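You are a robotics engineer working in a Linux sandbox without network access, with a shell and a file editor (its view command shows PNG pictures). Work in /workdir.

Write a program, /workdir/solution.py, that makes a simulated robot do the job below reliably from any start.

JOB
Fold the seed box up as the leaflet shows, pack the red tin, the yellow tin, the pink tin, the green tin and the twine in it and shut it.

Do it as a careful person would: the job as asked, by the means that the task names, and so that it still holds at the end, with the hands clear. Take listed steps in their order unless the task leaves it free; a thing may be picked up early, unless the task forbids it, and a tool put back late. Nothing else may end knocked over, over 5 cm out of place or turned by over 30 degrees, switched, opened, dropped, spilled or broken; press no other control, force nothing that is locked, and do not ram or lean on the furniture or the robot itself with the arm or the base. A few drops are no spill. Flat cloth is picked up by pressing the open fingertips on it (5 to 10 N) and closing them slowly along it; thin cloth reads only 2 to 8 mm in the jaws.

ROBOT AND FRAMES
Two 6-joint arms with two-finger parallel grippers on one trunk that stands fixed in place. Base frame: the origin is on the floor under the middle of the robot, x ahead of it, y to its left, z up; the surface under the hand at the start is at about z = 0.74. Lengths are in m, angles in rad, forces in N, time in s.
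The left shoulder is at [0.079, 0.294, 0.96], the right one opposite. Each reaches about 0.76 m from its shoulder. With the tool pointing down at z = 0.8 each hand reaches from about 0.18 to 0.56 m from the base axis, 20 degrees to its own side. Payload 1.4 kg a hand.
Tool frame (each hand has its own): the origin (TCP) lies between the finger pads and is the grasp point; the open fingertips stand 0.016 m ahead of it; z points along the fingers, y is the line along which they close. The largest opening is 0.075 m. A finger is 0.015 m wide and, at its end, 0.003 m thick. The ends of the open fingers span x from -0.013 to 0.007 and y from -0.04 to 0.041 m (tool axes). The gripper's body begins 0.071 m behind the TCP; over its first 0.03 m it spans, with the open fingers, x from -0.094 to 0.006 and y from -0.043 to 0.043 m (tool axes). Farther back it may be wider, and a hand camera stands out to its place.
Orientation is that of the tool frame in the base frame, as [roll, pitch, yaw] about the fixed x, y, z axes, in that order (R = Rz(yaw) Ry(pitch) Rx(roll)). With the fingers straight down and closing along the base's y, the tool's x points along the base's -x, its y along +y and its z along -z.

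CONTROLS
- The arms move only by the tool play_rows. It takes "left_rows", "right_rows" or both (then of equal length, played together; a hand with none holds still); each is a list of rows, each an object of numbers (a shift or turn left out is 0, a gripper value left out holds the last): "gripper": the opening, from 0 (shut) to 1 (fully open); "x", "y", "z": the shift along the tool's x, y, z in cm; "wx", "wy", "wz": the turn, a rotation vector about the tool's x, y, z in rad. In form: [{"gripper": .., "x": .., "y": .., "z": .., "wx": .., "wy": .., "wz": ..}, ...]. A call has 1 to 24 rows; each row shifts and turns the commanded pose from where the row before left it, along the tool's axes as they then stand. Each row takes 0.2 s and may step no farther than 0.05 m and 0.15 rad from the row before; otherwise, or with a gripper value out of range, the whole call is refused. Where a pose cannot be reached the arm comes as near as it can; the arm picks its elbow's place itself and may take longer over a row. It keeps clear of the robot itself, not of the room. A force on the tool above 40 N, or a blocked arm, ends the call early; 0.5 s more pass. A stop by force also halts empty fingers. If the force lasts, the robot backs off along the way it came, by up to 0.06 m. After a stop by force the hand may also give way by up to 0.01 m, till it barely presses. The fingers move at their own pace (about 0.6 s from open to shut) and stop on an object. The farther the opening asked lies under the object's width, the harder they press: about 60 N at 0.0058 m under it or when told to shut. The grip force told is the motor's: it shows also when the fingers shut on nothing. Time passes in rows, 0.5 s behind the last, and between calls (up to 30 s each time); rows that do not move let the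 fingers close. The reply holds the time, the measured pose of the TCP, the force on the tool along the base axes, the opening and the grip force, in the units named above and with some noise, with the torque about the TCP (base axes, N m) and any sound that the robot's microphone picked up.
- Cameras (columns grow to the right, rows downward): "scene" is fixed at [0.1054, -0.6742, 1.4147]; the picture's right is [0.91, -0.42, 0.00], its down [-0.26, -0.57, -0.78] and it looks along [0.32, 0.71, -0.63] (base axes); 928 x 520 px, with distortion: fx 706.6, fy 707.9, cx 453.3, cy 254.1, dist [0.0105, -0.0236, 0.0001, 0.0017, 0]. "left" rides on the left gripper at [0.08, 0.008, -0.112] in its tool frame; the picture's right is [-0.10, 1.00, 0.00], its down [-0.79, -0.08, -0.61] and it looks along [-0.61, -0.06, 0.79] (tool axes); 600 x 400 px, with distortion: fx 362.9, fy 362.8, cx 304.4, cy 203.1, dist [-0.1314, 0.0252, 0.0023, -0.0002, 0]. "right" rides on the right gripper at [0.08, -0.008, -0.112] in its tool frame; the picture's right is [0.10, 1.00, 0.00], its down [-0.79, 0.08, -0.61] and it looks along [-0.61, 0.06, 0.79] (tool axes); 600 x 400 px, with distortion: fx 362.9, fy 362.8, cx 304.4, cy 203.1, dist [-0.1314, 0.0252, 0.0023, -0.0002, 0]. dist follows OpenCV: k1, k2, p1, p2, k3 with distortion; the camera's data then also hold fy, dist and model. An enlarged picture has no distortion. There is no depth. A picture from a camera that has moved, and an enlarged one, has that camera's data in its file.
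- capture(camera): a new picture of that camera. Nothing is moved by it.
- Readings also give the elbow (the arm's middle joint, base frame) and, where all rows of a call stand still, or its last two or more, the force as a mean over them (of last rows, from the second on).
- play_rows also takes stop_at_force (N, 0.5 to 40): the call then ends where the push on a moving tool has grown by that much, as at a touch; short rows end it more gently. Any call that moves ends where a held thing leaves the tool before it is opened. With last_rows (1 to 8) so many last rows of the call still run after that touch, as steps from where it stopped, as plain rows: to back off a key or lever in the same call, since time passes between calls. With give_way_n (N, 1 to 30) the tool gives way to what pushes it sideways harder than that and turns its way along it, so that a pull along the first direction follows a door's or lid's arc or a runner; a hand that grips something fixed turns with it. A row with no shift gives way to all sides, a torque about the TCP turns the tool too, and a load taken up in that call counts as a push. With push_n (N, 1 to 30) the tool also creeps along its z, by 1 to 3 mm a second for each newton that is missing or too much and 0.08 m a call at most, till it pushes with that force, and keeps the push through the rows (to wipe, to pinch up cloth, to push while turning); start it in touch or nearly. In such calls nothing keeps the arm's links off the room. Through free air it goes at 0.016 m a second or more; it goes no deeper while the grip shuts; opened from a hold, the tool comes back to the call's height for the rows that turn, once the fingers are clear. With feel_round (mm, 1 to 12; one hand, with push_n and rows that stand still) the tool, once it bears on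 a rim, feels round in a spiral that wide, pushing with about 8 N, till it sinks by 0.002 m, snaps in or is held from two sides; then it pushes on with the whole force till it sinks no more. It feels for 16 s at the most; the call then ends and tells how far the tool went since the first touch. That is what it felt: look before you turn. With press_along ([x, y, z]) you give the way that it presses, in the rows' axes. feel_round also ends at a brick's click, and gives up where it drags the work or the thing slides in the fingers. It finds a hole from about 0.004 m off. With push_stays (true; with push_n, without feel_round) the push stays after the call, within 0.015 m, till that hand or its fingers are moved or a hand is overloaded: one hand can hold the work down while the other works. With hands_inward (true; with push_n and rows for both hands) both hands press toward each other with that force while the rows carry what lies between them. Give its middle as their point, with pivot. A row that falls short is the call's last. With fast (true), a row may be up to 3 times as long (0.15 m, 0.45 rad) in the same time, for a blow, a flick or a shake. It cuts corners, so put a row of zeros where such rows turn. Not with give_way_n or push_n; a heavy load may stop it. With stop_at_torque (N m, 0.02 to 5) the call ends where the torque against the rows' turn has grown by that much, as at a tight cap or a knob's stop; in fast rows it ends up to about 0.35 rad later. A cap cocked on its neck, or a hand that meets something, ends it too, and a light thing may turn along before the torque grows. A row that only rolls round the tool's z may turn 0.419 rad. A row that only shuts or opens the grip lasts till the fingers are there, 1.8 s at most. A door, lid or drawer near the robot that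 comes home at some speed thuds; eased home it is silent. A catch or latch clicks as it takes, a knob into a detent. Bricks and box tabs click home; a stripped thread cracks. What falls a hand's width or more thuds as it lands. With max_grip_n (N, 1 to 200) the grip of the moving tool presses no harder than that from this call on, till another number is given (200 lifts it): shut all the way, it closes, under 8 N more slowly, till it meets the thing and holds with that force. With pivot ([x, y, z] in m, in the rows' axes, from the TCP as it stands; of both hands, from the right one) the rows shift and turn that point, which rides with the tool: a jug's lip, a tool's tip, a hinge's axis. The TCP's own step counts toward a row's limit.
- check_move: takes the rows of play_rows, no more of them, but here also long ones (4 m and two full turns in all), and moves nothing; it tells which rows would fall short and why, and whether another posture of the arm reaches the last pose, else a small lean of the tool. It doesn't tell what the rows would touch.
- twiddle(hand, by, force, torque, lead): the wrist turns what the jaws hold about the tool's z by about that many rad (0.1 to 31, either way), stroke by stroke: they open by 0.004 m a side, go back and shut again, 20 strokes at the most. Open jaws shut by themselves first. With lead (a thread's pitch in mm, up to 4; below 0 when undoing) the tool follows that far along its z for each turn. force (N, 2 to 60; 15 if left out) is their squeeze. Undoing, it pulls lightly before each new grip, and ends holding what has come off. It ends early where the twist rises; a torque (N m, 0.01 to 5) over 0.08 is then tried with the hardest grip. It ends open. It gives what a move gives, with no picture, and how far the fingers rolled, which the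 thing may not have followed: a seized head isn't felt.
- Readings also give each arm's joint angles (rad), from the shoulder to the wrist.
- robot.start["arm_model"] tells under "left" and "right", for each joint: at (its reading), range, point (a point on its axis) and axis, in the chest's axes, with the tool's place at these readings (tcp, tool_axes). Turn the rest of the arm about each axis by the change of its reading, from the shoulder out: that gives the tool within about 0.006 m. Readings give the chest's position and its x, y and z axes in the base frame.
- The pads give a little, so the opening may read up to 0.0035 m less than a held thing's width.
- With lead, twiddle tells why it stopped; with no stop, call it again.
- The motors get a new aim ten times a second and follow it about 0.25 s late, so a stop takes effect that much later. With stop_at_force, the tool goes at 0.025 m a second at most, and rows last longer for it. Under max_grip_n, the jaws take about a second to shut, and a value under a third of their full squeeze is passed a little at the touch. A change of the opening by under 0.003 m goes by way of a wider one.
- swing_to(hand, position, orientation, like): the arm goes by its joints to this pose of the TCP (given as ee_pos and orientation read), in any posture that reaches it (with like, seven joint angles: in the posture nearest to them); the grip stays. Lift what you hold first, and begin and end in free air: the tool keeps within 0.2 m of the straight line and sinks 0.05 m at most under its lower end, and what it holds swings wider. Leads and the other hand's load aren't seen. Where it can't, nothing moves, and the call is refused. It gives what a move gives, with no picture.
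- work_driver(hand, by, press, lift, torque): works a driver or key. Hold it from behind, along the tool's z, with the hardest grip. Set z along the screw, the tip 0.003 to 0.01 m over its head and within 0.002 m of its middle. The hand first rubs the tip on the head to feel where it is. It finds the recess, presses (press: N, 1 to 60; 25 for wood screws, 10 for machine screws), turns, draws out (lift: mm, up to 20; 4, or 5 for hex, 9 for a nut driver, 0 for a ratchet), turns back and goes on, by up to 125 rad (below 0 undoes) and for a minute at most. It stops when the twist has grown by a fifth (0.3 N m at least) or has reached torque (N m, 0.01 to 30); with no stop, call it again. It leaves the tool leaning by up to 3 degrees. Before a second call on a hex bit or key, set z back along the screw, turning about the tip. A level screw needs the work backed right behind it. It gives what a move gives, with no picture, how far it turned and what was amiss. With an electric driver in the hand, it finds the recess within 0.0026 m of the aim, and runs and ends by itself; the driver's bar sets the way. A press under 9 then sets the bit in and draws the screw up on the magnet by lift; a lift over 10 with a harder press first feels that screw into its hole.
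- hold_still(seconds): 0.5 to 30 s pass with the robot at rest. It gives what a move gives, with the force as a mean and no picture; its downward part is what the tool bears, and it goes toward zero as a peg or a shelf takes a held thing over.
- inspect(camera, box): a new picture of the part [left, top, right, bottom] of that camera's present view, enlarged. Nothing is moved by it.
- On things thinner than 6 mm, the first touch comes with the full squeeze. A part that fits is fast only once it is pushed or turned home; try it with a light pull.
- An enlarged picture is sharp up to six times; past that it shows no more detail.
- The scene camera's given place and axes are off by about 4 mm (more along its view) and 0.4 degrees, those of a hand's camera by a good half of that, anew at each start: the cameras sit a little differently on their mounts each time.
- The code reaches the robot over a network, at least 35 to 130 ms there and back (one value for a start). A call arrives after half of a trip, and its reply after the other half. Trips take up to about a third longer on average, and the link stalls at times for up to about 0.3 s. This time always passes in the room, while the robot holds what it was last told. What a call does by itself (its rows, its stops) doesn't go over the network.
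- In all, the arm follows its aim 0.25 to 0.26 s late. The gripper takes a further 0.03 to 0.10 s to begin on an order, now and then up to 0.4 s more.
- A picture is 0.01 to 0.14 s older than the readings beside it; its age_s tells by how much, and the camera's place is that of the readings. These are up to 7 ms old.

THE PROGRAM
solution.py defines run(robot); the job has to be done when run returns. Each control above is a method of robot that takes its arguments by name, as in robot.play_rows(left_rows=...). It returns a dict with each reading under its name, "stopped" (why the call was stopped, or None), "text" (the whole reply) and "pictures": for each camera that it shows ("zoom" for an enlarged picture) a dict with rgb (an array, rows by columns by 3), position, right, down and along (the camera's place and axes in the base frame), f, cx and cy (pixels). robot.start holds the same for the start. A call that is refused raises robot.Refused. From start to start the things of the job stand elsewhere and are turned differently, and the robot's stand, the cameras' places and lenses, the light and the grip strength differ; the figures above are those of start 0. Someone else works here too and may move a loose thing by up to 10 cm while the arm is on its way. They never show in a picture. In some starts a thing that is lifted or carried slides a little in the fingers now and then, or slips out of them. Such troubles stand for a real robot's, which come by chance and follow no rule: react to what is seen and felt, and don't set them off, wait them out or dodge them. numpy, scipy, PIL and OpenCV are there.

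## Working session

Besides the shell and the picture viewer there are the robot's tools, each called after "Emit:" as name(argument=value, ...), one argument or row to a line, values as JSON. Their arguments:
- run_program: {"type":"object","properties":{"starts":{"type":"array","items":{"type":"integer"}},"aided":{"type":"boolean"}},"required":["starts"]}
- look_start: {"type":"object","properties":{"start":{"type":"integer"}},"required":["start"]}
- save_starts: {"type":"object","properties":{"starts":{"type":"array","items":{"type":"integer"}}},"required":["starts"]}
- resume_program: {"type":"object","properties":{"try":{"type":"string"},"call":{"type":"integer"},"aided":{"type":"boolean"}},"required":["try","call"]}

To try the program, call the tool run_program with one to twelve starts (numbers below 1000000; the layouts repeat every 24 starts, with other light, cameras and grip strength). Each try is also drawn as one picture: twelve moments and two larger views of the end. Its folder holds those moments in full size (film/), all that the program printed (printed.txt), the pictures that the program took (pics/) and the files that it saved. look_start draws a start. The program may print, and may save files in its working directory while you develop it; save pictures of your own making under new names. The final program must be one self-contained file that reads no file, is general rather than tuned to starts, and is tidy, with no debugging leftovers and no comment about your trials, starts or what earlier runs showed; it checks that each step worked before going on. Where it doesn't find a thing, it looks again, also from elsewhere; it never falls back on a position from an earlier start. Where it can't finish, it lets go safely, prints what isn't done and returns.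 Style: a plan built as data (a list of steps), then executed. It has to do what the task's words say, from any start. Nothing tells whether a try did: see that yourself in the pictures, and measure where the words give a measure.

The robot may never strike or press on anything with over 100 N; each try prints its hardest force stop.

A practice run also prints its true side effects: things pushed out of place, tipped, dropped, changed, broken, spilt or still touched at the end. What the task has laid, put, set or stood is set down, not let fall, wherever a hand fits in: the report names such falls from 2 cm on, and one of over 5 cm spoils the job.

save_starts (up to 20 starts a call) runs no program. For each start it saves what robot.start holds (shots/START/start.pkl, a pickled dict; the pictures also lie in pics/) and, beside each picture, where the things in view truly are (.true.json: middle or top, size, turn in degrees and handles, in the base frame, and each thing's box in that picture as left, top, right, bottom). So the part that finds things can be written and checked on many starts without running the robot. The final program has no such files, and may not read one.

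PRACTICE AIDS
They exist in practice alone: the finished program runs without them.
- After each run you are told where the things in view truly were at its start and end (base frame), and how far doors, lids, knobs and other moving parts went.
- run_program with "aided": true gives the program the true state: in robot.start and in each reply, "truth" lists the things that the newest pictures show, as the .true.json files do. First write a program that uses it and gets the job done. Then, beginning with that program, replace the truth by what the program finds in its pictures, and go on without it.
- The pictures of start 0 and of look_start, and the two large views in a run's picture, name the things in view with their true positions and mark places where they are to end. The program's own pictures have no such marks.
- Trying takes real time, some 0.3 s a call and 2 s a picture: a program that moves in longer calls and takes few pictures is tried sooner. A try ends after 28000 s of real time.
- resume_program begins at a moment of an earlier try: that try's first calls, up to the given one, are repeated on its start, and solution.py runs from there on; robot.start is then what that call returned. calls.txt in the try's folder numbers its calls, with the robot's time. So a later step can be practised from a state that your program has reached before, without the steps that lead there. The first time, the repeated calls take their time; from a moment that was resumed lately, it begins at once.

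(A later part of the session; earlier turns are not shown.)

```bash
cd /workdir; cat dev/job.py
```

```text
def cos_sin(degrees):
    return np.cos(np.radians(degrees)), np.sin(np.radians(degrees))


def key_in(F, R, place, point=(0, 0, 16), push=(0, 0, 0), grip=None, **how):
    """The key that puts a point of the tool (mm) at a place (mm) of the frame F; R and push are in that frame too."""
    point = np.array(point) / 1000
    T = F @ pose(R, np.array(place) / 1000 - R @ point)
    return Key(T, None if grip is None else grip / 1000, F[:3, :3] @ push, point, **how)


def on_wall(F, s, flip, pitch, u, v, **how):
    """The key for fingers that straddle a raised side or ear from above, at these flat coordinates."""
    R = np.c_[[0, -s * flip, 0], [0, 0, flip], [-s, 0, 0]] @ ry(np.radians(pitch))
    return key_in(F, R, (s * u, v, 0), **how)


# What swings up with a crease: each panel, its length (mm) and its share in the bending.
STRIPS = {'front': (('front', 51.2, 1.0), ('top', 6.4, 0.45), ('inner', 49.8, 0.42)), 'flap': (('flap', 43.5, 1.0),),
          **{f'{end} {part}': ((f'{end} {part}', length, 1.0),) for end in ('far', 'near') for part, length in (('side', 51.5), ('wing', 42))}}


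class Crease:
    """Keys for a hand that closes across a flat crease: x runs outward over the panel, z up (mm, degrees, N)."""

    def __init__(self, world, name, along, hand, flip, pitch):
        _, point, axis, _ = PANELS[name]
        self.local = pose(np.c_[np.cross(UP, axis), -axis, UP], point + np.abs(axis) * along / 1000)
        self.name, self.along, self.hand, self.flip, self.pitch, self.overlap = name, along, hand, flip, pitch, 12
        self.panels, lengths, shares = zip(*STRIPS[name])
        self.lengths, self.shares, self.length = np.array(lengths), np.array(shares), sum(lengths)
        self.follow(world)

    def follow(self, world):
        self.frame = world.box @ self.local
        self.rest = np.array([world.fold[panel] for panel in self.panels])

    def finger(self, side, x, z, opening, lean, push, **how):
        R = ry(-np.radians(lean)) @ attitude(-90 * self.flip, self.pitch)
        point = (0.5 + np.clip(self.pitch, -5.5, 5.5), side * self.flip * opening / 2, 16)
        return key_in(self.frame, R, (x, 0, z), point, (push[0], 0, push[1]), **how)

    def outer(self, x, z, opening=75, lean=0, push=(0, 0), **how):
        return self.finger(1, x, z, opening, lean, push, **how)

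    def middle(self, x, z, opening=75, lean=0, push=(0, 0), **how):
        return self.finger(0, x, z, opening, lean, push, **how)

    def inner(self, x, z, opening=75, lean=0, push=(0, 0), **how):
        return self.finger(-1, x, z, opening, lean, push, **how)

    def bent(self, angle):
        change = (angle - self.rest[0]) * self.shares
        return self.rest + np.r_[change[0], np.minimum(change[1:], 10)]

    def touch(self, angles, overlap=0.0):
        """Where a fingertip is that reaches this far past the edge; and the last panel's direction."""
        directions = np.array([cos_sin(a) for a in np.cumsum(angles)])
        c, s = directions[-1]
        return self.lengths @ directions + [1.5 * s, -1.5 * c] - overlap * (directions[-1] if c < 0 else np.array([0, 1])), c, s

    def arc(self, angle, force, **how):
        """The outer pad presses square on the panel with this force; where it has little hold, it leans with the panel."""
        angles = self.bent(angle)
        (place, c, s), slope = self.touch(angles, self.overlap), angles.sum()
        lean = np.interp(slope, (self.rest.sum(), 35, 70), (-4, 10 if self.overlap < 6 else 0, 0)) if self.rest.sum() < 30 else 0
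        along = np.interp(slope, (20, 60), (4.5, 0)) * (force > 0) + 0.2 * force
        opening = np.interp(slope, (40, 70), (75, 35)) if len(angles) > 1 else 75
        return self.outer(*place, opening, lean, force * np.array([-s, c]) - along * np.array([c, s]), grip=opening, **how)

    def felt(self, arm):
        """The panel's angle by the place of the outer fingertip, and the force with which that presses square on it."""
        tip = 1000 * apply(inverse(self.frame) @ arm.T, arm.point)[::2]
        angle = min(np.arange(0.0, 160), key=lambda a: np.linalg.norm((self.touch(self.bent(a), self.overlap)[0] - tip) * [1, 0.5]))
        _, c, s = self.touch(self.bent(angle))
        return angle, self.frame[:3, :3].T @ arm.needed() @ [-s, 0, c]


class Hold:
    """Shut fingers that pin a flat panel to the table."""

    def __init__(self, hand, spot, R):
        self.hand, self.spot, self.R = hand, spot, R
        self.corner = min(((x, y, 16) for x in (-5, 6) for y in (-2, 2)), key=lambda c: R[2] @ c)

    def key(self, box, height, force=0, **how):
        back = -self.R[:, 2] * height * 0.5 * [1, 1, 0]
        return key_in(box, self.R, np.array([*self.spot, 1.5 + height]) + back, self.corner, (0, 0, -force), grip=0, **how)


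class Job:
    def __init__(self, robot):
        self.robot, self.hands, self.world = robot, Hands(robot), World()
        self.router = Router(self.hands, self.world)
        self.eyes = Eyes(robot, self.hands, self.world, self.router)
        self.hold = None

    def move(self, hand, *keys, **options):
        self.hands.move({hand: list(keys)}, **options)
        if DEV: rep(self, hand)

    def sweep(self, hand, keys):
        """How much room (m) a hand has along its keys, from its joints' ends and from the room; and what it sweeps."""
        arm, shapes, room = self.hands[hand], [], 1.0
        for key in keys:
            q, reach = arm.joints(key.T)
            if reach < 0.03:
                return -1.0, None
            shapes.append(balls(arm, q, OPEN if key.grip is None else key.grip))
            room = min(room, reach / 10, self.world.gap_to_room(shapes[-1]) + 0.005)
        return room, tuple(np.concatenate(part) for part in zip(*shapes))

    def holds(self, hand, spots, states):
        """The ways in which a hand can pin the box, with the room that each leaves, its cost and its shape."""
        arm, box, found = self.hands[hand], self.world.box, []
        frames = [self.world.frames(**state) for state in states]
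        for (*spot, cost), bearing, lean, spin in product(spots, range(0, 360, 30), (20, 35, 48), range(0, 360, 90)):
            hold = Hold(hand, spot, rz(np.radians(bearing)) @ ry(np.radians(lean)) @ attitude(spin))
            q, reach = arm.joints(hold.key(box, 0).T)
            if reach > 0.05 and arm.joints(hold.key(box, 70).T)[1] > 0.03:
                shape = balls(arm, q, 0.0)
                room = min(reach / 10, self.world.gap_to_room(shape) + 0.005)
                if room > 0.008:
                    high = shape[0][:, 2] - shape[1] > TABLE + 0.022
                    room = min([room] + [self.world.gap_to_box((shape[0][high], shape[1][high]), f) + 0.005 for f in frames])
                    found.append((room, cost + abs(lean - 30) * 1e-4 + 0.015 * (1 - arm.share(q, 20 * UP, TIP)), hold, shape))
        return [f for f in found if f[0] > 0.008]

    def arrange(self, options, spots, states):
        """Of the options (cost, hand, keys, stance) the stance with most room, and the other hand's hold to go with it."""
        ranked = []
        for cost, hand, keys, stance in options:
            room, swept = self.sweep(hand, keys)
            if room > 0.003:
                ranked.append((min(room, 0.02) - cost, room, cost, hand, swept, stance))
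        best, holds = (-1.0, None, None), {}
        for score, room, cost, hand, swept, stance in sorted(ranked, key=lambda r: -r[0]):
            if score <= best[0]:
                break
            if not spots:
                return stance, None
            if hand not in holds:
                holds[hand] = self.holds(other_hand(hand), spots, states)
            for hold_room, hold_cost, hold, shape in sorted(holds[hand], key=lambda h: h[1]):
                least = min(room, hold_room, 0.02)
                if least - cost - hold_cost > best[0]:
                    least = min(least, gap_between_arms(shape, swept))
                    if least > 0.002 and least - cost - hold_cost > best[0]:
                        best = (least - cost - hold_cost, stance, hold)
        if best[1] is None:
            raise Trouble('the hands cannot get at the box where it lies')
        if DEV: print('arrange', round(best[0], 4), best[1] if isinstance(best[1], tuple) else {k: v for k, v in vars(best[1]).items() if np.ndim(v) == 0}, best[2].spot, best[2].R[:, 2].round(2) * 10)
        return best[1:]

    def open_to(self, hand, opening):
        arm = self.hands[hand]
        if abs(arm.width - opening / 1000) > 0.004:
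            self.hands.move({hand: [Key(arm.goal, opening / 1000, rest=3)]}, max_grip_n=200)

    def descend(self, hand, key, *before):
        """Comes down to a key, slowly at the end and with the joints' friction worked off just above it."""
        def above(height, speed):
            return Key(pose(key.T[:3, :3], key.T[:3, 3] + height * UP), key.grip, point=key.point, speed=speed)
        self.hands.move({hand: [*before, above(0.02, 0.12), above(0.006, 0.04)]})
        self.hands.settle([hand])
        self.move(hand, above(0, 0.015))

    def pin(self, hold, force=20):
        box, hand = self.world.box, hold.hand
        self.hands.move({hand: [hold.key(box, 20, speed=0.1), hold.key(box, 6, speed=0.04)]}, max_grip_n=200)
        self.hands.settle([hand], within=0.002, tries=2)
        self.move(hand, hold.key(box, 0, speed=0.015), hold.key(box, 0, 3, rest=1), hold.key(box, 0, force / 2), hold.key(box, 0, force, rest=1))
        self.hold = hold, box

    def unpin(self):
        if self.hold:
            hold, box = self.hold
            self.hands.move({hold.hand: [hold.key(box, 0, 8), hold.key(box, 0, rest=1), hold.key(box, 70, speed=0.08)]})
            self.hold = None

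    def lift_edge(self, crease, strength):
        """Pinches the panel's edge, with the inner finger on the card before the crease, and rolls the hand inward."""
        hand, arm, length, press = crease.hand, self.hands[crease.hand], crease.length, strength * np.array([-5, -13])
        self.descend(hand, crease.middle(length - 32, 0, lean=-2.5, grip=75))
        self.hands.move({hand: [crease.middle(length - 32, 0, lean=-2.5, push=(0, -force), rest=1) for force in (3, 7)]})
        self.move(hand, crease.middle(length - 35, 0, 70, -2.5, (-1, -7), grip=0, rest=4), max_grip_n=4)
        opening = arm.width * 1000
        pressed = crease.middle(length - opening / 2, 0, opening, -2.5, press, rest=2)
        self.move(hand, pressed)
        self.move(hand, pressed, max_grip_n=14 * strength)
        opening = arm.width * 1000 + 2
        x = length - opening
        self.move(hand, Key(pressed.T, (opening - 6) / 1000, pressed.push, pressed.point), crease.inner(x, 1.5, opening, 3, press, speed=0.1),
                  crease.inner(x, 1.5, opening, 22, press * [0.5, 0.85], speed=0.1, rest=1), crease.inner(x, 1.5, opening, 8, press * [0, 0.4], speed=0.1))
        self.move(hand, crease.inner(x, 1.5, 75, 4, (0, -2), grip=75, rest=2), crease.outer(length + 12, 45, speed=0.1), max_grip_n=200)

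    def engage(self, crease, depth=12):
        """Brings the outer pad against the panel's edge, with the fingertip on the table where that edge is low."""
        (x, z), _, _ = crease.touch(crease.rest)
        height, press = (-1.5, -3) if z < depth + 2 else (z - depth, 0)
        crease.overlap = z - height
        self.descend(crease.hand, crease.outer(x + 9, height, lean=-4, grip=75), crease.outer(x + 12, z + 30))
        self.move(crease.hand, crease.outer(x + 9, height, lean=-4, push=(0, press)), crease.outer(x, height, lean=-4, push=(-2, press), speed=0.03),
                  crease.outer(x, height, lean=-4, push=(1.3 * press - 2, press), rest=int(press < 0)))

    def bend(self, crease, peak, strength):
        """Pushes a panel over toward the peak angle, step by step, with as much force as it turns out to need."""
        hand, angle, force, pace = crease.hand, crease.rest[0], 1.5 * strength, 19 if len(crease.rest) == 1 else 14
        self.engage(crease)
        if angle < 20:
            self.move(hand, *[crease.arc(angle + a, f * strength, speed=0.045) for a, f in ((0.5, 0.5), (4, 1.5), (12, 3.5), (24, 5))])
            angle, force = angle + 22, 5 * strength
        for _ in range(12):
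            if angle > peak - 3:
                break
            self.move(hand, crease.arc(min(angle + pace, peak + 6), force, speed=0.06))
            before, (angle, force) = angle, crease.felt(self.hands[hand])
            force = np.clip(force, 0, 9.5 * strength)
            if angle < before + 2 and (angle > 120 or force > 9 * strength):
                break
        if angle > 100:
            self.wait(8)
        back = max(angle - 65, 0.35 * angle)
        x, z = crease.touch(crease.bent(back))[0]
        self.move(hand, *[crease.arc(a, 0, speed=0.08) for a in np.linspace(angle, back, 5)[1:]], crease.outer(x + 10, z + 35, grip=75, speed=0.1))

    def get_at(self, name, alongs, spots, keys):
        """Chooses a hand for a crease, brings it over the edge, and pins the box with the other."""
        creases = [(cost + abs(pitch) * 3e-4, Crease(self.world, name, along, hand, flip, pitch))
                   for (along, cost), hand, flip, pitch in product(alongs, HANDS, (1, -1), (0, 15, -15, 30, -30))]
        crease, hold = self.arrange([(cost, c.hand, keys(c) + [c.outer(c.length + 9, -1.5, lean=-4), c.outer(c.length + 12, 60)], c)
                                     for cost, c in creases], spots, [{name: 90}])
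        x, z = crease.touch(crease.rest)[0]
        self.open_to(hold.hand, 0)
        self.open_to(crease.hand, 75)
        self.router.go(**{hold.hand: hold.key(self.world.box, 70).T, crease.hand: crease.outer(x + 12, z + 45).T})
        self.look(crease.hand)
        self.pin(hold)
        return crease

    def raise_panel(self, name, alongs, spots, strength, enough=70):
        crease = self.get_at(name, alongs, spots, lambda c: [c.arc(a, 0) for a in (45, 90, 140)] + [c.inner(-18, 1.5, lean=22)])
        for _ in range(8):
            crease.follow(self.world)
            if crease.rest[0] > enough:
                break
            if crease.rest[0] < 2.5:
                self.lift_edge(crease, strength)
            else:
                self.bend(crease, 45 if crease.rest[0] < 7 else 135, strength)
            self.look(crease.hand)
        self.unpin()

    def wait(self, seconds):
        self.hands.take(self.robot.hold_still(seconds=seconds))

    def withdraw(self):
        """Lets go of the card and lifts both hands clear of it."""
        self.hold = None
        for hand, arm in self.hands.arm.items():
            if arm.tip[2] < TABLE + 0.1:
                grip = min(arm.width + 0.02, OPEN) if arm.width > 0.0015 else None
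                self.hands.move({hand: [Key(arm.T, grip, push=arm.push / 2), Key(arm.T, rest=2)]}, max_grip_n=200)
                inward = (SHOULDER[hand] - arm.tip) * [1, 1, 0]
                for share in (0, 0.05, 0.1):
                    T = pose(arm.T[:3, :3], arm.T[:3, 3] + (TABLE + 0.1 - arm.tip[2]) * UP + share * inward)
                    if arm.joints(T)[1] > 0:
                        self.hands.move({hand: [Key(T, speed=0.08)]})
                        break

    def survey(self):
        self.eyes.survey()

    def drag(self, goal):
        """Slides the box to another place by its raised far side."""
        start = self.world.box

        def key(box, stance, height=0, **how):
            _, flip, pitch, lean = stance
            return on_wall(panel_frames(box, {'far side': np.radians(lean)})['far side'], 1, flip, pitch, 126 + height, 0, **how)
        options = []
        for stance in product(HANDS, (1, -1), (0, 15, -15, 30, -30), (self.world.fold['far side'], 90)):
            keys = [key(box, stance, height, grip=40) for box in (start, goal) for height in (0, 55)]
            options.append((abs(stance[2]) * 2e-4 + stance[3] * 1e-4, stance[0], keys, stance))
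        stance, _ = self.arrange(options, [], [])
        hand = stance[0]
        self.open_to(hand, 40)
        self.router.go(**{hand: key(start, stance, 55).T, other_hand(hand): None})
        self.move(hand, key(start, stance, 25, speed=0.1), key(start, stance, speed=0.06))
        self.hands.settle([hand], within=0.002, tries=2)
        self.move(hand, key(start, stance, grip=0, rest=5), max_grip_n=30)
        self.move(hand, key(goal, stance, speed=0.07))
        self.hands.settle([hand], within=0.002, tries=2)
        self.world.box = goal
        self.move(hand, key(goal, stance, grip=40, rest=2), key(goal, stance, 55, speed=0.1), max_grip_n=200)
        self.look(hand)

    def side(self, name):
        sign = 1 if name == 'far side' else -1
        spots = [(sign * u, v, abs(u - 30) * 2e-5 + abs(v) * 5e-5) for u in (-20, 10, 40) for v in (-50, -30, 30, 50)]
        self.raise_panel(name, [(0, 0), (25, 0.001), (-25, 0.001)], spots, 1.0)

    def ear(self, name):
        """Grips an ear from above and twists it in, well past square."""
        side = PANELS[name][0]
        s, t = (1 if 'far' in name else -1), (1 if 'front' in name else -1)

        def key(stance, angle, height=0, **how):
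            _, flip, pitch, lean = stance
            return on_wall(self.world.frames(**{name: angle, side: lean})[name], s, flip, pitch, 128 + height, t * 114, **how)
        options = []
        for stance in product(HANDS, (1, -1), (0, 15, -15, 30, -30), (82, 90)):
            keys = [key(stance, a, grip=10) for a in (60, 100, 138)] + [key(stance, a, h, grip=60) for a in (20, 80) for h in (0, 50)]
            options.append((abs(stance[2]) * 2e-4 + (stance[3] - 82) * 2e-4, stance[0], keys, stance))
        spots = [(u, v, (350 - np.hypot(u - 96 * s, v - 73 * t)) * 1e-5) for u in (-60, 0, 60) for v in (-250, -180, 160)]
        stance, hold = self.arrange(options, spots, [{}])
        hand, start = stance[0], max(self.world.fold[name], 20)
        self.open_to(hold.hand, 0)
        self.open_to(hand, 60)
        self.router.go(**{hold.hand: hold.key(self.world.box, 70).T, hand: key(stance, start, 50).T})
        self.look(hand)
        self.pin(hold, 12)
        self.move(hand, key(stance, start, 30, speed=0.1), key(stance, start, speed=0.06))
        self.hands.settle([hand], within=0.003, tries=1)
        self.move(hand, key(stance, start, grip=0, rest=5), max_grip_n=15)
        self.move(hand, *[key(stance, a, speed=0.3) for a in np.linspace(start, 138, 9)[1:]])
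        self.wait(3)
        if DEV: rep(self, hand)
        self.move(hand, *[key(stance, a, speed=0.3) for a in np.linspace(138, 80, 5)[1:]])
        self.move(hand, key(stance, 80, grip=30, rest=2), key(stance, 80, 50, speed=0.1), max_grip_n=200)
        self.look(hand)
        self.unpin()

    def front(self):
        """Raises the front wall and rolls the inner wall over the ears till its tabs click."""
        def held(crease, front, slope, force=0, **how):
            place = 57.6 * np.array(cos_sin(front)) + 32 * np.array(cos_sin(slope))
            return crease.middle(*place, 3, slope - 90, force * np.array(cos_sin(front - 90)), **how)

        def by_back(crease, angles, lean=-20, push=(0, 0), squeeze=-30, **how):
            place = crease.touch(angles, 19)[0] + [3 * (sum(angles) < 170), 0]
            opening = 65 if sum(angles) < 170 else min(65, (1.5 - place[0]) / cos_sin(lean)[0] - squeeze)
            return crease.inner(*place, opening, lean, push, grip=opening, **how)
        roll = [((90, 10, 80), -20, (-1, -6.5), -25), ((90, 10, 95), -20, (-1, -6), -20), ((90, 10, 100), -20, (-1, -6), 0),
                ((90, 12, 115), -18, (-3, -6), 0), ((90, 25, 122), -12, (-4, -6), 0), ((90, 60, 105), -5, (-4, -5), 0),
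                ((90, 90, 90), 0, (-5, -3), 4)]
        spots = [(u, v, abs(u) * 2e-5 + abs(v + 20) * 4e-5) for u in (-30, 0, 30) for v in (-50, -35, -20)]
        crease = self.get_at('front', [(0, 0), (15, 0.001), (-15, 0.001)], spots, lambda c: [by_back(c, *r) for r in roll[::2]] +
                             [c.arc(a, 0) for a in (20, 45, 70)] + [c.inner(110, 30, 65, -20), c.inner(110, 90, 65, -20)])
        hand = crease.hand
        for _ in range(7):
            crease.follow(self.world)
            if crease.rest[2] > 25:
                break
            if crease.rest[0] < 12:
                self.bend(crease, 45, 0.45)
            else:
                self.engage(crease, 18)
                self.move(hand, *[crease.arc(a, f, speed=0.06) for a, f in zip(np.linspace(crease.rest[0], 46, 4)[1:], (0.7, 1.4, 2))])
                (x, z), _, _ = crease.touch(crease.bent(46), 18)
                self.move(hand, crease.outer(x, z, 20, -20, (-2, 1), grip=20), held(crease, 46, 68, -2, grip=0, rest=4), max_grip_n=50)
                self.move(hand, *[held(crease, *k, speed=0.06) for k in ((40, 68, 3), (30, 68, 4.5), (15, 70, 5))])
                self.move(hand, *[held(crease, *k, speed=0.06) for k in ((0, 75, 6), (0, 90, 7))])
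                self.move(hand, *[held(crease, *k, speed=0.08) for k in ((15, 80, 2), (38, 80, 0))])
                self.move(hand, held(crease, 38, 80, grip=65, rest=2), crease.middle(75, 115, 65, -10, speed=0.1), max_grip_n=200)
            self.look(hand)
        else:
            raise Trouble('the front wall does not rise')
        x, z = crease.touch(crease.rest)[0]
        self.move(hand, crease.inner(x + 20, z + 25, 65, -20, grip=65), crease.inner(x + 15, z - 19, 65, -20, speed=0.1))
        self.hands.settle([hand], within=0.003, tries=1)
        rising = [crease.rest + s * ((88, 9, 70) - crease.rest) for s in np.linspace(0, 1, 6)]
        keys = [by_back(crease, a, push=k * np.array(cos_sin(a.sum() + 90)), speed=0.06) for k, a in enumerate(rising)]
        self.move(hand, *keys[:4])
        self.move(hand, *keys[4:])
        for k, r in enumerate(roll):
            self.move(hand, by_back(crease, *r, speed=0.05, rest=2 * (k > 1)), max_grip_n=40)
            if DEV and k in (1, 4): snap(self, 0.15)
        self.wait(1)
        if DEV: rep(self, hand); snap(self, 0.15)
        self.move(hand, crease.middle(-3.2, 20, 30, grip=30, rest=2), crease.middle(-3.2, 100, 30, speed=0.1), max_grip_n=200)
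        self.look(hand)
        self.unpin()
```

```bash
cd /workdir; cat dev/mot.py dev/dbg.py dev/d1.py dev/mk dev/lg dev/mon.py dev/sub.py
```

```text
DOWN = np.diag([-1.0, 1.0, -1.0])
OPEN = 0.075
FRICTION = np.array([4.5, 13.5, 8.0, 4.5, 7.5, 7.5]) / 1000
STIFFNESS = np.array([80.0, 80.0, 80.0, 10.0, 10.0, 10.0])
PLAY = 0.0022
MOST_LEAD = 0.2
# An arm's errors: joint zeros, shift and tilt of its mount, shift and turn of its camera.
ERROR_SPREAD = np.array([0.035] * 6 + [0.01, 0.005, 0.004] + [0.01] * 2 + [0.0015] * 3 + [0.004] * 3)


class Trouble(Exception):
    pass


def attitude(yaw, pitch=0.0, roll=0.0):
    """Fingers down, pitched away from the camera, rolled along the closing line, then turned (degrees)."""
    y, p, r = np.radians([yaw, pitch, roll])
    return rz(y) @ rx(r) @ ry(-p) @ DOWN


def at_tip(R, tip):
    return pose(R, np.asarray(tip) - R @ TIP)


def between(A, B, s):
    R = A[:3, :3] @ from_rotvec(s * rotvec(A[:3, :3].T @ B[:3, :3]))
    return at_tip(R, (1 - s) * apply(A, TIP) + s * apply(B, TIP))


def read_pose(hand, reading):
    return pose(Rot.from_euler('xyz', reading[hand + '_orientation']).as_matrix(), reading[hand + '_ee_pos'])


def mount(hand, error):
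    R = from_rotvec([error[9], error[10], 0.0])
    return pose(R, SHOULDER[hand] - R @ SHOULDER[hand] + error[6:9])


def wrist_sag(hand, q):
    points, axes, T = chain(hand, q)
    torque = np.sum(np.cross(apply(T, [-0.035, 0, -0.11]) - points, [0, 0, -9.0]) * axes, 1)
    return np.tanh(torque / 0.05) * [0, 0, 0, 0.004, 0.002, 0.004]


def true_pose(hand, q, side, error):
    return mount(hand, error) @ forward(hand, q + error[:6] + wrist_sag(hand, q) - PLAY * side)


class Key:
    """Where a hand is to be: tool pose, opening (m), and the force (N, base axes) that a point of it is to push with."""

    def __init__(self, T, grip=None, push=(0, 0, 0), point=TIP, speed=0.15, by_joints=False, rest=0):
        self.T, self.grip, self.push, self.point = T, grip, np.array(push, float), np.array(point, float)
        self.speed, self.by_joints, self.rest = speed, by_joints, rest


class Arm:
    def __init__(self, hand, reading):
        self.hand = hand
        self.error = np.zeros(17)
        self.side, self.bias, self.push = np.zeros(6), np.zeros(6), np.zeros(3)
        self.point, self.in_doubt = TIP, False
        self.sent = read_pose(hand, reading)
        self.read(reading)
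        self.aim = self.q.copy()
        self.grip = self.width

    def read(self, reading):
        self.q = solve_joints(self.hand, read_pose(self.hand, reading))[0]
        self.width = reading[self.hand + '_gripper_width']
        self.force = np.array(reading.get(self.hand + '_mean force', reading[self.hand + '_contact_force']))

    def restart(self, reading):
        self.sent, self.aim, self.push, self.bias = read_pose(self.hand, reading), self.q.copy(), np.zeros(3), np.zeros(6)
        self.in_doubt = True

    @property
    def T(self):
        return true_pose(self.hand, self.q, self.side, self.error)

    @property
    def tip(self):
        return apply(self.T, TIP)

    @property
    def goal(self):
        return true_pose(self.hand, self.aim, self.side, self.error)

    def needed(self):
        """The push that would bring the fingertips to their goal against what holds them now."""
        J = jacobian(self.hand, self.q, self.point)[:3]
        return self.push + np.linalg.solve(J / STIFFNESS @ J.T, apply(self.goal, self.point) - apply(self.T, self.point))

    def joints(self, T):
        q, room = solve_joints(self.hand, inverse(mount(self.hand, self.error)) @ T)
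        q = q - self.error[:6]
        return q - wrist_sag(self.hand, q), min(room + 0.03, np.min(q - Q_LOW), np.min(Q_HIGH - q))

    def share(self, q, push, point):
        """How much of a push the soft joints can give before the arm counts as blocked."""
        return MOST_LEAD / max(MOST_LEAD, np.abs(jacobian(self.hand, q, point)[:3].T @ push / STIFFNESS).max())

    def row(self, q, push, grip):
        """The row that leads the joints to q, allowing for their friction and for the push."""
        self.side = np.clip(self.side + (q - self.aim - PLAY * self.side) / 0.004, -1, 1)
        self.aim, self.push = q + PLAY * self.side, push * self.share(q, push, self.point)
        lead = jacobian(self.hand, q, self.point)[:3].T @ self.push / STIFFNESS
        command = np.clip(self.aim + FRICTION * self.side + self.bias + lead, Q_LOW + 0.005, Q_HIGH - 0.005)
        T = forward(self.hand, command)
        step = inverse(self.sent) @ T
        shift, turn = step[:3, 3], rotvec(step[:3, :3])
        share = min(1.0, 0.0495 / max(np.linalg.norm(shift), 1e-9), 0.149 / max(np.linalg.norm(turn), 1e-9))
        self.sent = self.sent @ pose(from_rotvec(turn * share), shift * share)
        row = dict(zip(('x', 'y', 'z', 'wx', 'wy', 'wz'), map(float, np.r_[100 * shift, turn] * share)))
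        if grip is not None and abs(grip - self.grip) > 1e-6:
            self.grip = grip
            row['gripper'] = float(np.clip(grip / OPEN, 0, 1))
        return row


class Hands:
    def __init__(self, robot):
        self.robot = robot
        self.reading = robot.start
        self.arm = {h: Arm(h, robot.start) for h in HANDS}

    def __getitem__(self, hand):
        return self.arm[hand]

    def take(self, reply):
        self.reading = reply
        for arm in self.arm.values():
            arm.read(reply)

    def play(self, rows, **options):
        count = len(next(iter(rows.values())))
        for k in range(0, count, 24):
            reply = self.robot.play_rows(**{h + '_rows': r[k:k + 24] for h, r in rows.items()}, **options)
            self.take(reply)
            if reply['stopped'] or 'short by' in reply['text']:
                for arm in self.arm.values():
                    arm.restart(reply)
                raise Trouble(reply['stopped'] or [line for line in reply['text'].split('\n') if 'short by' in line][0])

    def move(self, paths, **options):
        """Leads each hand through its keys; the hands pass their n-th keys together."""
        for hand, path in paths.items():
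            if min(self[hand].joints(key.T)[1] for key in path) < -0.01:
                raise Trouble(f'a pose is out of the {hand} arm\'s reach')
        rows = {h: [] for h in paths}
        for n in range(max(map(len, paths.values()))):
            keys = {h: path[min(n, len(path) - 1)] for h, path in paths.items()}
            legs = {h: self.leg(self[h], key) for h, key in keys.items()}
            count = max(c for c, _ in legs.values())
            rest = max(key.rest for key in keys.values())
            for h, key in keys.items():
                arm, grip, push, point = self[h], self[h].grip, self[h].push, self[h].point
                for k in range(count + rest):
                    s = min(1.0, (k + 1) / count)
                    width = None if key.grip is None else grip + s * (key.grip - grip)
                    if width is not None and s < 1 and min(abs(width - arm.grip), abs(width - key.grip)) < 0.0035:
                        width = None
                    arm.point = point + s * (key.point - point)
                    rows[h].append(arm.row(legs[h][1](s), push + s * (key.push - push), width))
        self.play(rows, **options)

    def travel(self, hand, way):
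        arm = self[hand]
        arm.bias = np.zeros(6)
        self.move({hand: [Key(true_pose(hand, q, 0, arm.error), speed=0.2, by_joints=True) for q in way]})
        if arm.in_doubt:
            arm.sent, arm.in_doubt = forward(hand, arm.q + FRICTION * arm.side), False
            self.move({hand: [Key(arm.goal, rest=1)]})

    @staticmethod
    def leg(arm, key):
        A, start = arm.goal, arm.aim - PLAY * arm.side
        end = arm.joints(key.T)[0]

        def joints(s):
            return start + s * (end - start) if key.by_joints else arm.joints(between(A, key.T, s))[0]
        poses = [forward(arm.hand, joints(s)) for s in np.linspace(0, 1, 5)]
        way = 4 * max(np.linalg.norm(P[:3, 3] - Q[:3, 3]) for P, Q in zip(poses, poses[1:]))
        turn = 4 * max(np.linalg.norm(rotvec(P[:3, :3].T @ Q[:3, :3])) for P, Q in zip(poses, poses[1:]))
        return max(1, int(np.ceil(max(way / min(0.2 * key.speed, 0.042), turn / min(1.6 * key.speed, 0.13)) - 0.05))), joints

    def settle(self, hands, within=0.0012, tries=3):
        """Works off what the joints' friction has left of the way; only for hands that touch nothing."""
        for _ in range(tries):
            rows = {}
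            for arm in map(self.arm.get, hands):
                if np.linalg.norm(apply(arm.goal, TIP) - arm.tip) > within:
                    miss, side = arm.aim - arm.q, arm.side.copy()
                    turned = (miss * side < 0) & (np.abs(miss) > 0.003)
                    arm.bias = np.clip(arm.bias + np.where(turned, 0.6, 1.0) * miss, -0.03, 0.03)
                    target = arm.aim - PLAY * side
                    arm.side = np.where(turned, np.sign(miss), side)
                    arm.aim = target + PLAY * arm.side
                    rows[arm.hand] = [arm.row(target, arm.push, None)]
            if not rows:
                break
            self.play(rows)
import pickle, time, builtins, os, glob, traceback
TRIES=3; DEV=True; GAUGE=100.0
_LOG=open('log.txt','w')
def print(*a,**k): builtins.print(*a,file=_LOG,flush=True)
np.set_printoptions(precision=1, suppress=True, linewidth=200)
NAMES={'left side':'far side','right side':'near side','left front ear':'far front ear','left back ear':'far back ear','right front ear':'near front ear','right back ear':'near back ear','front wall':'front','wall top':'top','inner wall':'inner','back wall':'back','lid':'lid','lid flap':'flap','left lid wing':'far wing','right lid wing':'near wing'}
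short=lambda n:n if ' ' not in n else ''.join(w[0] for w in n.split()).upper()
LAST={}
def true_folds(r): return {NAMES[t['name'][9:]]:t['now'] for t in r.get('truth') or [] if t['name'].startswith('seed box') and t['name'][9:] in NAMES}
def true_box(r):
    b={t['name']:t for t in r.get('truth') or []}.get('seed box')
    return None if b is None else box_frame(b['centre'][0],b['centre'][1],np.radians(b['yaw']-180))
def tr(r):
    out=[]; b={t['name']:t for t in r.get('truth') or []}.get('seed box')
    if b:
        s=f"box {b['centre'][0]*1000:.0f} {b['centre'][1]*1000:.0f} {b['yaw']%360-180:.0f}"+(f" tilt {b['tilt']}" if b['tilt'] else '')
        if LAST.get('box')!=s: out.append(s); LAST['box']=s
    for n,a in true_folds(r).items():
        if abs(LAST.get(n,0)-a)>1.0: out.append(f"{short(n)}={a:.0f}"); LAST[n]=a
    return ' '.join(out)
def rep(J,h,label=''):
    H=J.hands; B=J.world.box; a=H[h]; t=apply(inverse(B)@a.T,a.point)*1000; g=apply(inverse(B)@a.goal,a.point)*1000
    f=lambda v:' '.join(f'{x:.0f}' for x in v).replace('-0 ','0 ')
    print(f"[{H.reading['time_s']:.0f}]{label} {h[0].upper()} {f(t)} e {f(t-g)} w{a.width*1000:.0f} n {f(B[:3,:3].T@a.needed())} |",tr(H.reading),*[l for l in H.reading['text'].split('\n') if 'click' in l or 'thud' in l])
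def keep(E,view,reply):
    E.reply=reply; v=copy.copy(view); n=len(glob.glob('v*.pkl'))
    pickle.dump(dict(view=vars(v),box=E.world.box,fold=dict(E.world.fold),true_box=true_box(reply),true_fold=true_folds(reply),truth=reply.get('truth'),time=E.hands.reading['time_s'],errors={h:E.hands[h].error for h in HANDS}),open(f'v{n:03}.pkl','wb'))
def snap(J,r=0.22,c=(0,0,0.03)):
    v=SCENE[0]; p=apply(J.world.box,c); u=v.project(p); k=r*v.f[0]/np.linalg.norm(p-v.T[:3,3])
    J.robot.inspect(camera='scene',box=[int(max(0,u[0]-k)),int(max(0,u[1]-k*.56)),int(min(927,u[0]+k)),int(min(519,u[1]+k*.56))])
SCENE=[]
def true_look(J,hand,*a,**k):
    J.eyes.picture(hand); r=J.eyes.reply
    J.world.fold.update(true_folds(r))
    if true_box(r) is not None: J.world.box=true_box(r)
    print('look',tr(r))
class Counted:
    def __init__(s,robot,n=0): s.r=robot; s.n=n; s.start=robot.start; s.Refused=robot.Refused
    def __getattr__(s,k):
        def f(**a): s.n+=1; return getattr(s.r,k)(**a)
        return f
def dev_run(robot,plan,until=99):
    here=os.path.basename(os.getcwd()); st=here.split('start')[-1]; first=0; t=robot.start['time_s']; R=Counted(robot)
    if t>0:
        def key(p): return abs(float(p.split('_')[-1][:-4])-t)
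        best=min(sorted(glob.glob(f'/workdir/runs/*_start{st}/ck_*.pkl'))[::-1],key=key); c=pickle.load(open(best,'rb')); print('resume',best,t)
        R.start=c['start']; R.n=c['n']; J=Job(R); first=c['step']
        for h in HANDS: vars(J.hands[h]).update(c['arms'][h])
        vars(J.world).update(c['world']); vars(J).update(c['job']); J.hands.take(robot.start)
    else: J=Job(R)
    SCENE.append(View(R.start['pictures']['scene']))
    for k,(title,step,*args) in enumerate(plan):
        if k<first or k>=until: continue
        print('==',k,title); t0=time.process_time()
        for attempt in range(TRIES):
            try:
                if attempt: J.withdraw(); J.look('left')
                getattr(J,step)(*args); break
            except Trouble as e: print('TROUBLE',str(e)[:90],'|',tr(J.hands.reading))
            except Exception: print(traceback.format_exc()[-700:]); return
        else: return
        J.hands.take(R.hold_still(seconds=0.5))
        job={k:v for k,v in vars(J).items() if k not in('robot','hands','world','router','eyes','hold')}
        pickle.dump(dict(start=R.start,n=R.n,step=k+1,arms={h:vars(J.hands[h]) for h in HANDS},world=vars(J.world),job=job),open(f"ck_{k+1}_{J.hands.reading['time_s']}.pkl",'wb'))
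        print(f"-- call {R.n} t {J.hands.reading['time_s']:.0f} cpu {time.process_time()-t0:.0f}")
Job.look=true_look
def _place(J):
    y=J.world.box[1,3]; J.drag(box_frame(.36,.085 if y<.1 else .26 if y>.2 else .17,0))
Job.place=_place
PLAN=[('survey','survey'),('far side','side','far side'),('place','place'),('near side','side','near side')]+[(n,'ear',n) for n in('far front ear','near front ear','far back ear','near back ear')]+[('front','front')]
def run(robot): dev_run(robot,PLAN)
#!/bin/bash
cd /workdir/dev; for f in kin cam box mot world flat eyes job dbg "$@"; do cat $f.py; echo; echo; done > ../solution.py; python3 -m py_compile ../solution.py
#!/bin/bash
# lg RUN starts... (F=pattern to start from, N=lines, A=1 all lines)
r=$1; shift; for s in "$@"; do echo "## $s"; sed -n "/${F:-.}/,\$p" /workdir/runs/${r}_start$s/log.txt | if [ -z "$A" ]; then grep -v "^\[.*| $\|^look $"; else cat; fi | cut -c1-200 | head -${N:-90}; done
import sys; sys.path.insert(0,'/workdir/dev')
from dv import *
run=sys.argv[1]; pat=sys.argv[2] if len(sys.argv)>2 else ''; a=int(sys.argv[3]) if len(sys.argv)>3 else 0; b=int(sys.argv[4]) if len(sys.argv)>4 else 99; cols=int(sys.argv[5]) if len(sys.argv)>5 else 3
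fs=[f for f in sorted(glob.glob(f'/workdir/runs/{run}/pics/*.png')) if pat in os.path.basename(f) and not os.path.basename(f).startswith('000')][a:b]
ims=[]; W=1500//cols
for f in fs:
    im=np.array(Image.open(f).convert('RGB')); im=cv2.resize(im,(W,int(W*im.shape[0]/im.shape[1])),interpolation=cv2.INTER_AREA); cv2.putText(im,os.path.basename(f)[:-4],(3,14),0,0.5,(255,0,0),1); ims.append(im)
montage(ims,cols,'/tmp/a.png'); print(len(fs))
def sub(f,*pairs):
    f='/workdir/dev/'+f; s=open(f).read()
    for a,b in zip(pairs[::2],pairs[1::2]):
        assert a in s,(f,a); s=s.replace(a,b)
    open(f,'w').write(s)
def swap(f,start,end,new):
    f='/workdir/dev/'+f; s=open(f).read(); i=s.index(start); j=len(s) if end is None else s.index(end,i+1)
    open(f,'w').write(s[:i]+new+s[j:])
```

```bash
cd /workdir; cat dev/world.py dev/kin.py
```

```text
def make_hand():
    """Balls (x, y, z, radius; tool frame, m) that cover the hand's body, and those of a finger from its pad outward."""
    body = [(x, y, -72, 15) for x in (-80, -56, -32, -8) for y in (-32, -11, 11, 32)]
    body += [(-44, 0, z, 33) for z in (-100, -130, -160)] + [(x, 0, -123, 11) for x in range(0, 70, 16)] + [(86, 0, -121, 22)]
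    levels = ((13.5, -7, 2.5), (6, -14, 3), (-3, -22, 4), (-13, -31, 6), (-24, -42, 8), (-37, -56, 11), (-52, -90, 12))
    finger = [(x, r, z, r) for z, edge, r in levels for x in np.linspace(6 - r, edge + r, 4)]
    return np.array(body) / 1000, np.array(finger) / 1000


BODY, FINGER = make_hand()
FINGER_BALLS = 2 * len(FINGER)
ROOM = 0.012


def balls(arm, q, width):
    """Centres and radii of balls that cover an arm: fingers first, then the hand's body, then the links."""
    points, _, T = chain(arm.hand, q + arm.error[:6])
    finger = FINGER + [0, width / 2, 0, 0]
    hand = np.vstack([finger, finger * [1, -1, 1, 1], BODY])
    links = [points[k] + s * (points[k + 1] - points[k]) for k in (1, 2) for s in np.linspace(0.2, 1, 5)] + [points[4]]
    centres = np.vstack([apply(T, hand[:, :3]), links])
    return apply(mount(arm.hand, arm.error), centres), np.r_[hand[:, 3], [0.05] * 5 + [0.044] * 5 + [0.04]]


def gap_between(first, second):
    return np.min(cdist(first[0], second[0]) - first[1][:, None] - second[1])


def gap_between_arms(first, second):
    """The room between two arms, less the distance that the robot itself keeps round its links."""
    links = first[1][:, None] > 0.035, second[1] > 0.035
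    return np.min(cdist(first[0], second[0]) - first[1][:, None] - second[1] - np.where(links[0] | links[1], 0.05, 0.005))


def make_edges(outline):
    along = np.roll(outline, -1, 0) - outline
    normals = np.c_[along[:, 1], -along[:, 0]] / np.linalg.norm(along, axis=1)[:, None]
    return normals, np.sum(normals * outline, 1)


EDGES = {name: make_edges(panel[3]) for name, panel in PANELS.items()}


def beyond_outline(name, points):
    normals, offsets = EDGES[name]
    return np.max(points[..., :2] @ normals.T - offsets, -1)


class World:
    """What is known of the box and of what else stands on the table."""

    def __init__(self):
        self.box = None
        self.fold = dict.fromkeys(PANELS, 0.0)
        self.clutter = np.zeros((0, 4))

    def frames(self, **changes):
        return panel_frames(self.box, {k: np.radians(changes.get(k, a)) for k, a in self.fold.items()})

    def gap_to_box(self, shape, frames):
        centres, radii = shape
        gap = 1.0
        for name, F in frames.items():
            local = apply(inverse(F), centres)
            gap = min(gap, np.min(np.hypot(np.maximum(beyond_outline(name, local), 0), local[:, 2]) - radii))
        return gap - CARD / 2

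    def gap_to_room(self, shape):
        centres, radii = shape
        plate = np.hypot(np.maximum(centres[:, 0] - 0.16, 0), np.maximum(centres[:, 2] - 0.85, 0)) - radii
        table = (centres[:, 2] - radii)[FINGER_BALLS:] - TABLE
        gap = min(plate.min(), table.min())
        return min(gap, gap_between(shape, (self.clutter[:, :3], self.clutter[:, 3]))) if len(self.clutter) else gap


def resting_joints(hand):
    return np.array([0.7 if hand == 'left' else -0.5, 0.05, 0.05, 1.3, 0.0, 0.0])


class Router:
    """Finds ways through free air for the arms."""

    def __init__(self, hands, world):
        self.hands, self.world = hands, world

    def gap(self, arm, q, frames, other):
        shape = balls(arm, q, arm.width)
        return min(self.world.gap_to_box(shape, frames), self.world.gap_to_room(shape), gap_between_arms(shape, other),
                   np.min(shape[0][:, 2] - shape[1]) - TABLE)

    def way(self, hand, start, end, other_joints):
        """Joint places that lead an arm from start to end, clear of everything; None if none is found."""
        arm, partner = self.hands[hand], self.hands[other_hand(hand)]
        frames, other = self.world.frames(), balls(partner, other_joints, partner.width)
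        ends = [(forward(hand, q), self.gap(arm, q, frames, other)) for q in (start, end)]
        if gap_between_arms(balls(arm, end, arm.width), other) < 0:
            return None

        def free(a, b):
            for s in sorted(np.linspace(0, 1, 3 + int(np.abs((b - a) * [3, 3, 3, 2, 2, 1]).max() / 0.08)), key=lambda s: abs(s - 0.5)):
                q = a + s * (b - a)
                place = forward(hand, q)[:3, 3]
                need = min([0.03] + [gap - 0.002 + 0.15 * np.linalg.norm(place - T[:3, 3]) for T, gap in ends])
                if self.gap(arm, q, frames, other) < need:
                    return False
            return True

        def raised(q, height):
            T = forward(hand, q)
            inward = (SHOULDER[hand] - T[:3, 3]) * [1, 1, 0]
            for share in (0, 0.1, 0.2):
                joints, room = solve_joints(hand, pose(T[:3, :3], T[:3, 3] + height * UP + share * inward))
                if room > 0:
                    return joints
            return q
        if free(start, end):
            return [end]
        lifts = [(raised(start, h), raised(end, h)) for h in (0.04, 0.09, 0.16)]
        for a, b in lifts:
            for places in ([b], [a], [a, b]):
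                if all(map(free, [start] + places, places + [end])):
                    return places + [end]
        outs = [a for a, _ in lifts if free(start, a)][-1:]
        ins = [b for _, b in lifts if free(b, end)][-1:]
        chance = np.random.default_rng(0)
        for n in range(80):
            via = (start + end) / 2 + chance.random() * (resting_joints(hand) - (start + end) / 2) + chance.normal(0, 0.3, 6)
            via = np.clip(via, Q_LOW + 0.2, Q_HIGH - 0.2)
            if solve_joints(hand, forward(hand, via))[1] > 0.1 and self.gap(arm, via, frames, other) > 0.03:
                a, b = (outs if n % 2 else []), (ins if n % 4 < 2 else [])
                if free(([start] + a)[-1], via) and free(via, (b + [end])[0]):
                    return a + [via] + b + [end]
        return None

    def go(self, **targets):
        """Brings hands to poses (None: to rest), one after the other; a hand without a target steps aside if need be."""
        goals = {h: resting_joints(h) if T is None else self.hands[h].joints(T)[0] for h, T in targets.items()}
        moves = list(goals.items())
        rests = [(h, resting_joints(h)) for h in HANDS]
        orders = [moves, moves[::-1]] + [[r] + m for r in rests for m in (moves, moves[::-1])] + [rests + moves, rests[::-1] + moves]
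        for order in orders:
            places, legs = {h: self.hands[h].aim for h in HANDS}, []
            for hand, q in order:
                if np.abs(q - places[hand]).max() > 0.01:
                    legs.append((hand, self.way(hand, places[hand], q, places[other_hand(hand)])))
                    places[hand] = q
                    if legs[-1][1] is None:
                        break
            else:
                for hand, way in legs:
                    self.hands.travel(hand, way)
                return
        raise Trouble('no free way for the arms')
import copy
from itertools import product
import numpy as np
from scipy.spatial.distance import cdist
from scipy.spatial.transform import Rotation as Rot

HANDS = ('left', 'right')
TABLE = 0.74
UP = np.array([0.0, 0.0, 1.0])
TIP = np.array([0.0, 0.0, 0.016])


def other_hand(hand):
    return HANDS[hand == 'left']


def unit(v):
    v = np.asarray(v, float)
    return v / np.linalg.norm(v)


def rot(axis, angle):
    x, y, z = axis
    k = np.array([[0, -z, y], [z, 0, -x], [-y, x, 0.0]])
    return np.eye(3) + np.sin(angle) * k + (1 - np.cos(angle)) * k @ k


def rx(a):
    c, s = np.cos(a), np.sin(a)
    return np.array([[1, 0, 0], [0, c, -s], [0, s, c]])


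def ry(a):
    c, s = np.cos(a), np.sin(a)
    return np.array([[c, 0, s], [0, 1, 0], [-s, 0, c]])


def rz(a):
    c, s = np.cos(a), np.sin(a)
    return np.array([[c, -s, 0], [s, c, 0], [0, 0, 1]])


def rotvec(R):
    return Rot.from_matrix(R).as_rotvec()


def from_rotvec(w):
    a = np.linalg.norm(w)
    return np.eye(3) if a < 1e-12 else rot(np.asarray(w) / a, a)


def pose(R, p):
    T = np.eye(4)
    T[:3, :3], T[:3, 3] = R, p
    return T


def inverse(T):
    return pose(T[:3, :3].T, -T[:3, :3].T @ T[:3, 3])


def apply(T, p):
    return np.asarray(p) @ T[:3, :3].T + T[:3, 3]


SHOULDER = {'left': np.array([0.06, 0.3, 0.96]), 'right': np.array([0.06, -0.3, 0.96])}
UPPER, FORE, WRIST = 0.264, np.array([0.245, 0.0, 0.06]), 0.074
HAND = np.array([0.1663, 0.0, -0.044])
Q_LOW = np.array([-2.58, -1.536, -1.536, -1.536, -1.536, -2.059])
Q_HIGH = np.array([2.58, 2.059, 1.483, 1.536, 1.536, 2.059])


def read_joints(hand, reading):
    q = np.array(reading[hand + '_joint angles'], float)[[0, 1, 3, 4, 5, 6]] - [0, 0, np.pi / 2, 0, np.pi / 2, 0]
    return q * ([-1, 1, 1, 1, 1, -1] if hand == 'left' else [1, 1, 1, 1, -1, 1])


def chain(hand, q):
    R0 = rz(q[0])
    p1 = SHOULDER[hand] + R0[:, 0] * 0.02
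    R1 = R0 @ ry(q[1])
    p2 = p1 + R1[:, 2] * UPPER
    R2 = R1 @ ry(q[2])
    p3 = p2 + R2 @ FORE
    R3 = R2 @ ry(q[3])
    p4 = p3 + R3[:, 0] * WRIST
    R4 = R3 @ rz(q[4])
    R5 = R4 @ rx(q[5])
    points = np.array([SHOULDER[hand], p1, p2, p3, p4, p4])
    axes = np.array([UP, R0[:, 1], R0[:, 1], R0[:, 1], R3[:, 2], R4[:, 0]])
    return points, axes, pose(R5 @ ry(np.pi / 2), p4 + R5 @ HAND)


def forward(hand, q):
    return chain(hand, q)[2]


def jacobian(hand, q, tool_point=np.zeros(3)):
    points, axes, T = chain(hand, q)
    return np.vstack([np.cross(axes, apply(T, tool_point) - points).T, axes.T])


def solve_joints(hand, T):
    R5 = T[:3, :3] @ ry(-np.pi / 2)
    w = T[:3, 3] - R5 @ HAND - SHOULDER[hand]
    q0 = np.arctan2(w[1], w[0])
    M = rz(-q0) @ R5
    pitch = np.arctan2(-M[2, 0], M[0, 0])
    q4 = np.arcsin(np.clip(M[1, 0], -1, 1))
    N = rz(-q4) @ ry(-pitch) @ M
    r = np.hypot(w[0], w[1]) - 0.02 - WRIST * np.cos(pitch)
    z = w[2] + WRIST * np.sin(pitch)
    fore = np.hypot(FORE[0], FORE[2])
    c = (r * r + z * z - UPPER ** 2 - fore ** 2) / (2 * UPPER * fore)
    bend = np.arccos(np.clip(c, -1, 1))
    q1 = np.arctan2(r, z) - np.arctan2(fore * np.sin(bend), UPPER + fore * np.cos(bend))
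    q2 = bend - np.arctan2(FORE[0], FORE[2])
    q = np.array([q0, q1, q2, pitch - q1 - q2, q4, np.arctan2(N[2, 1], N[1, 1])])
    room = min(np.min(q - Q_LOW), np.min(Q_HIGH - q), 8 * (UPPER + fore - np.hypot(r, z)) - 0.05)
    return q, room
```

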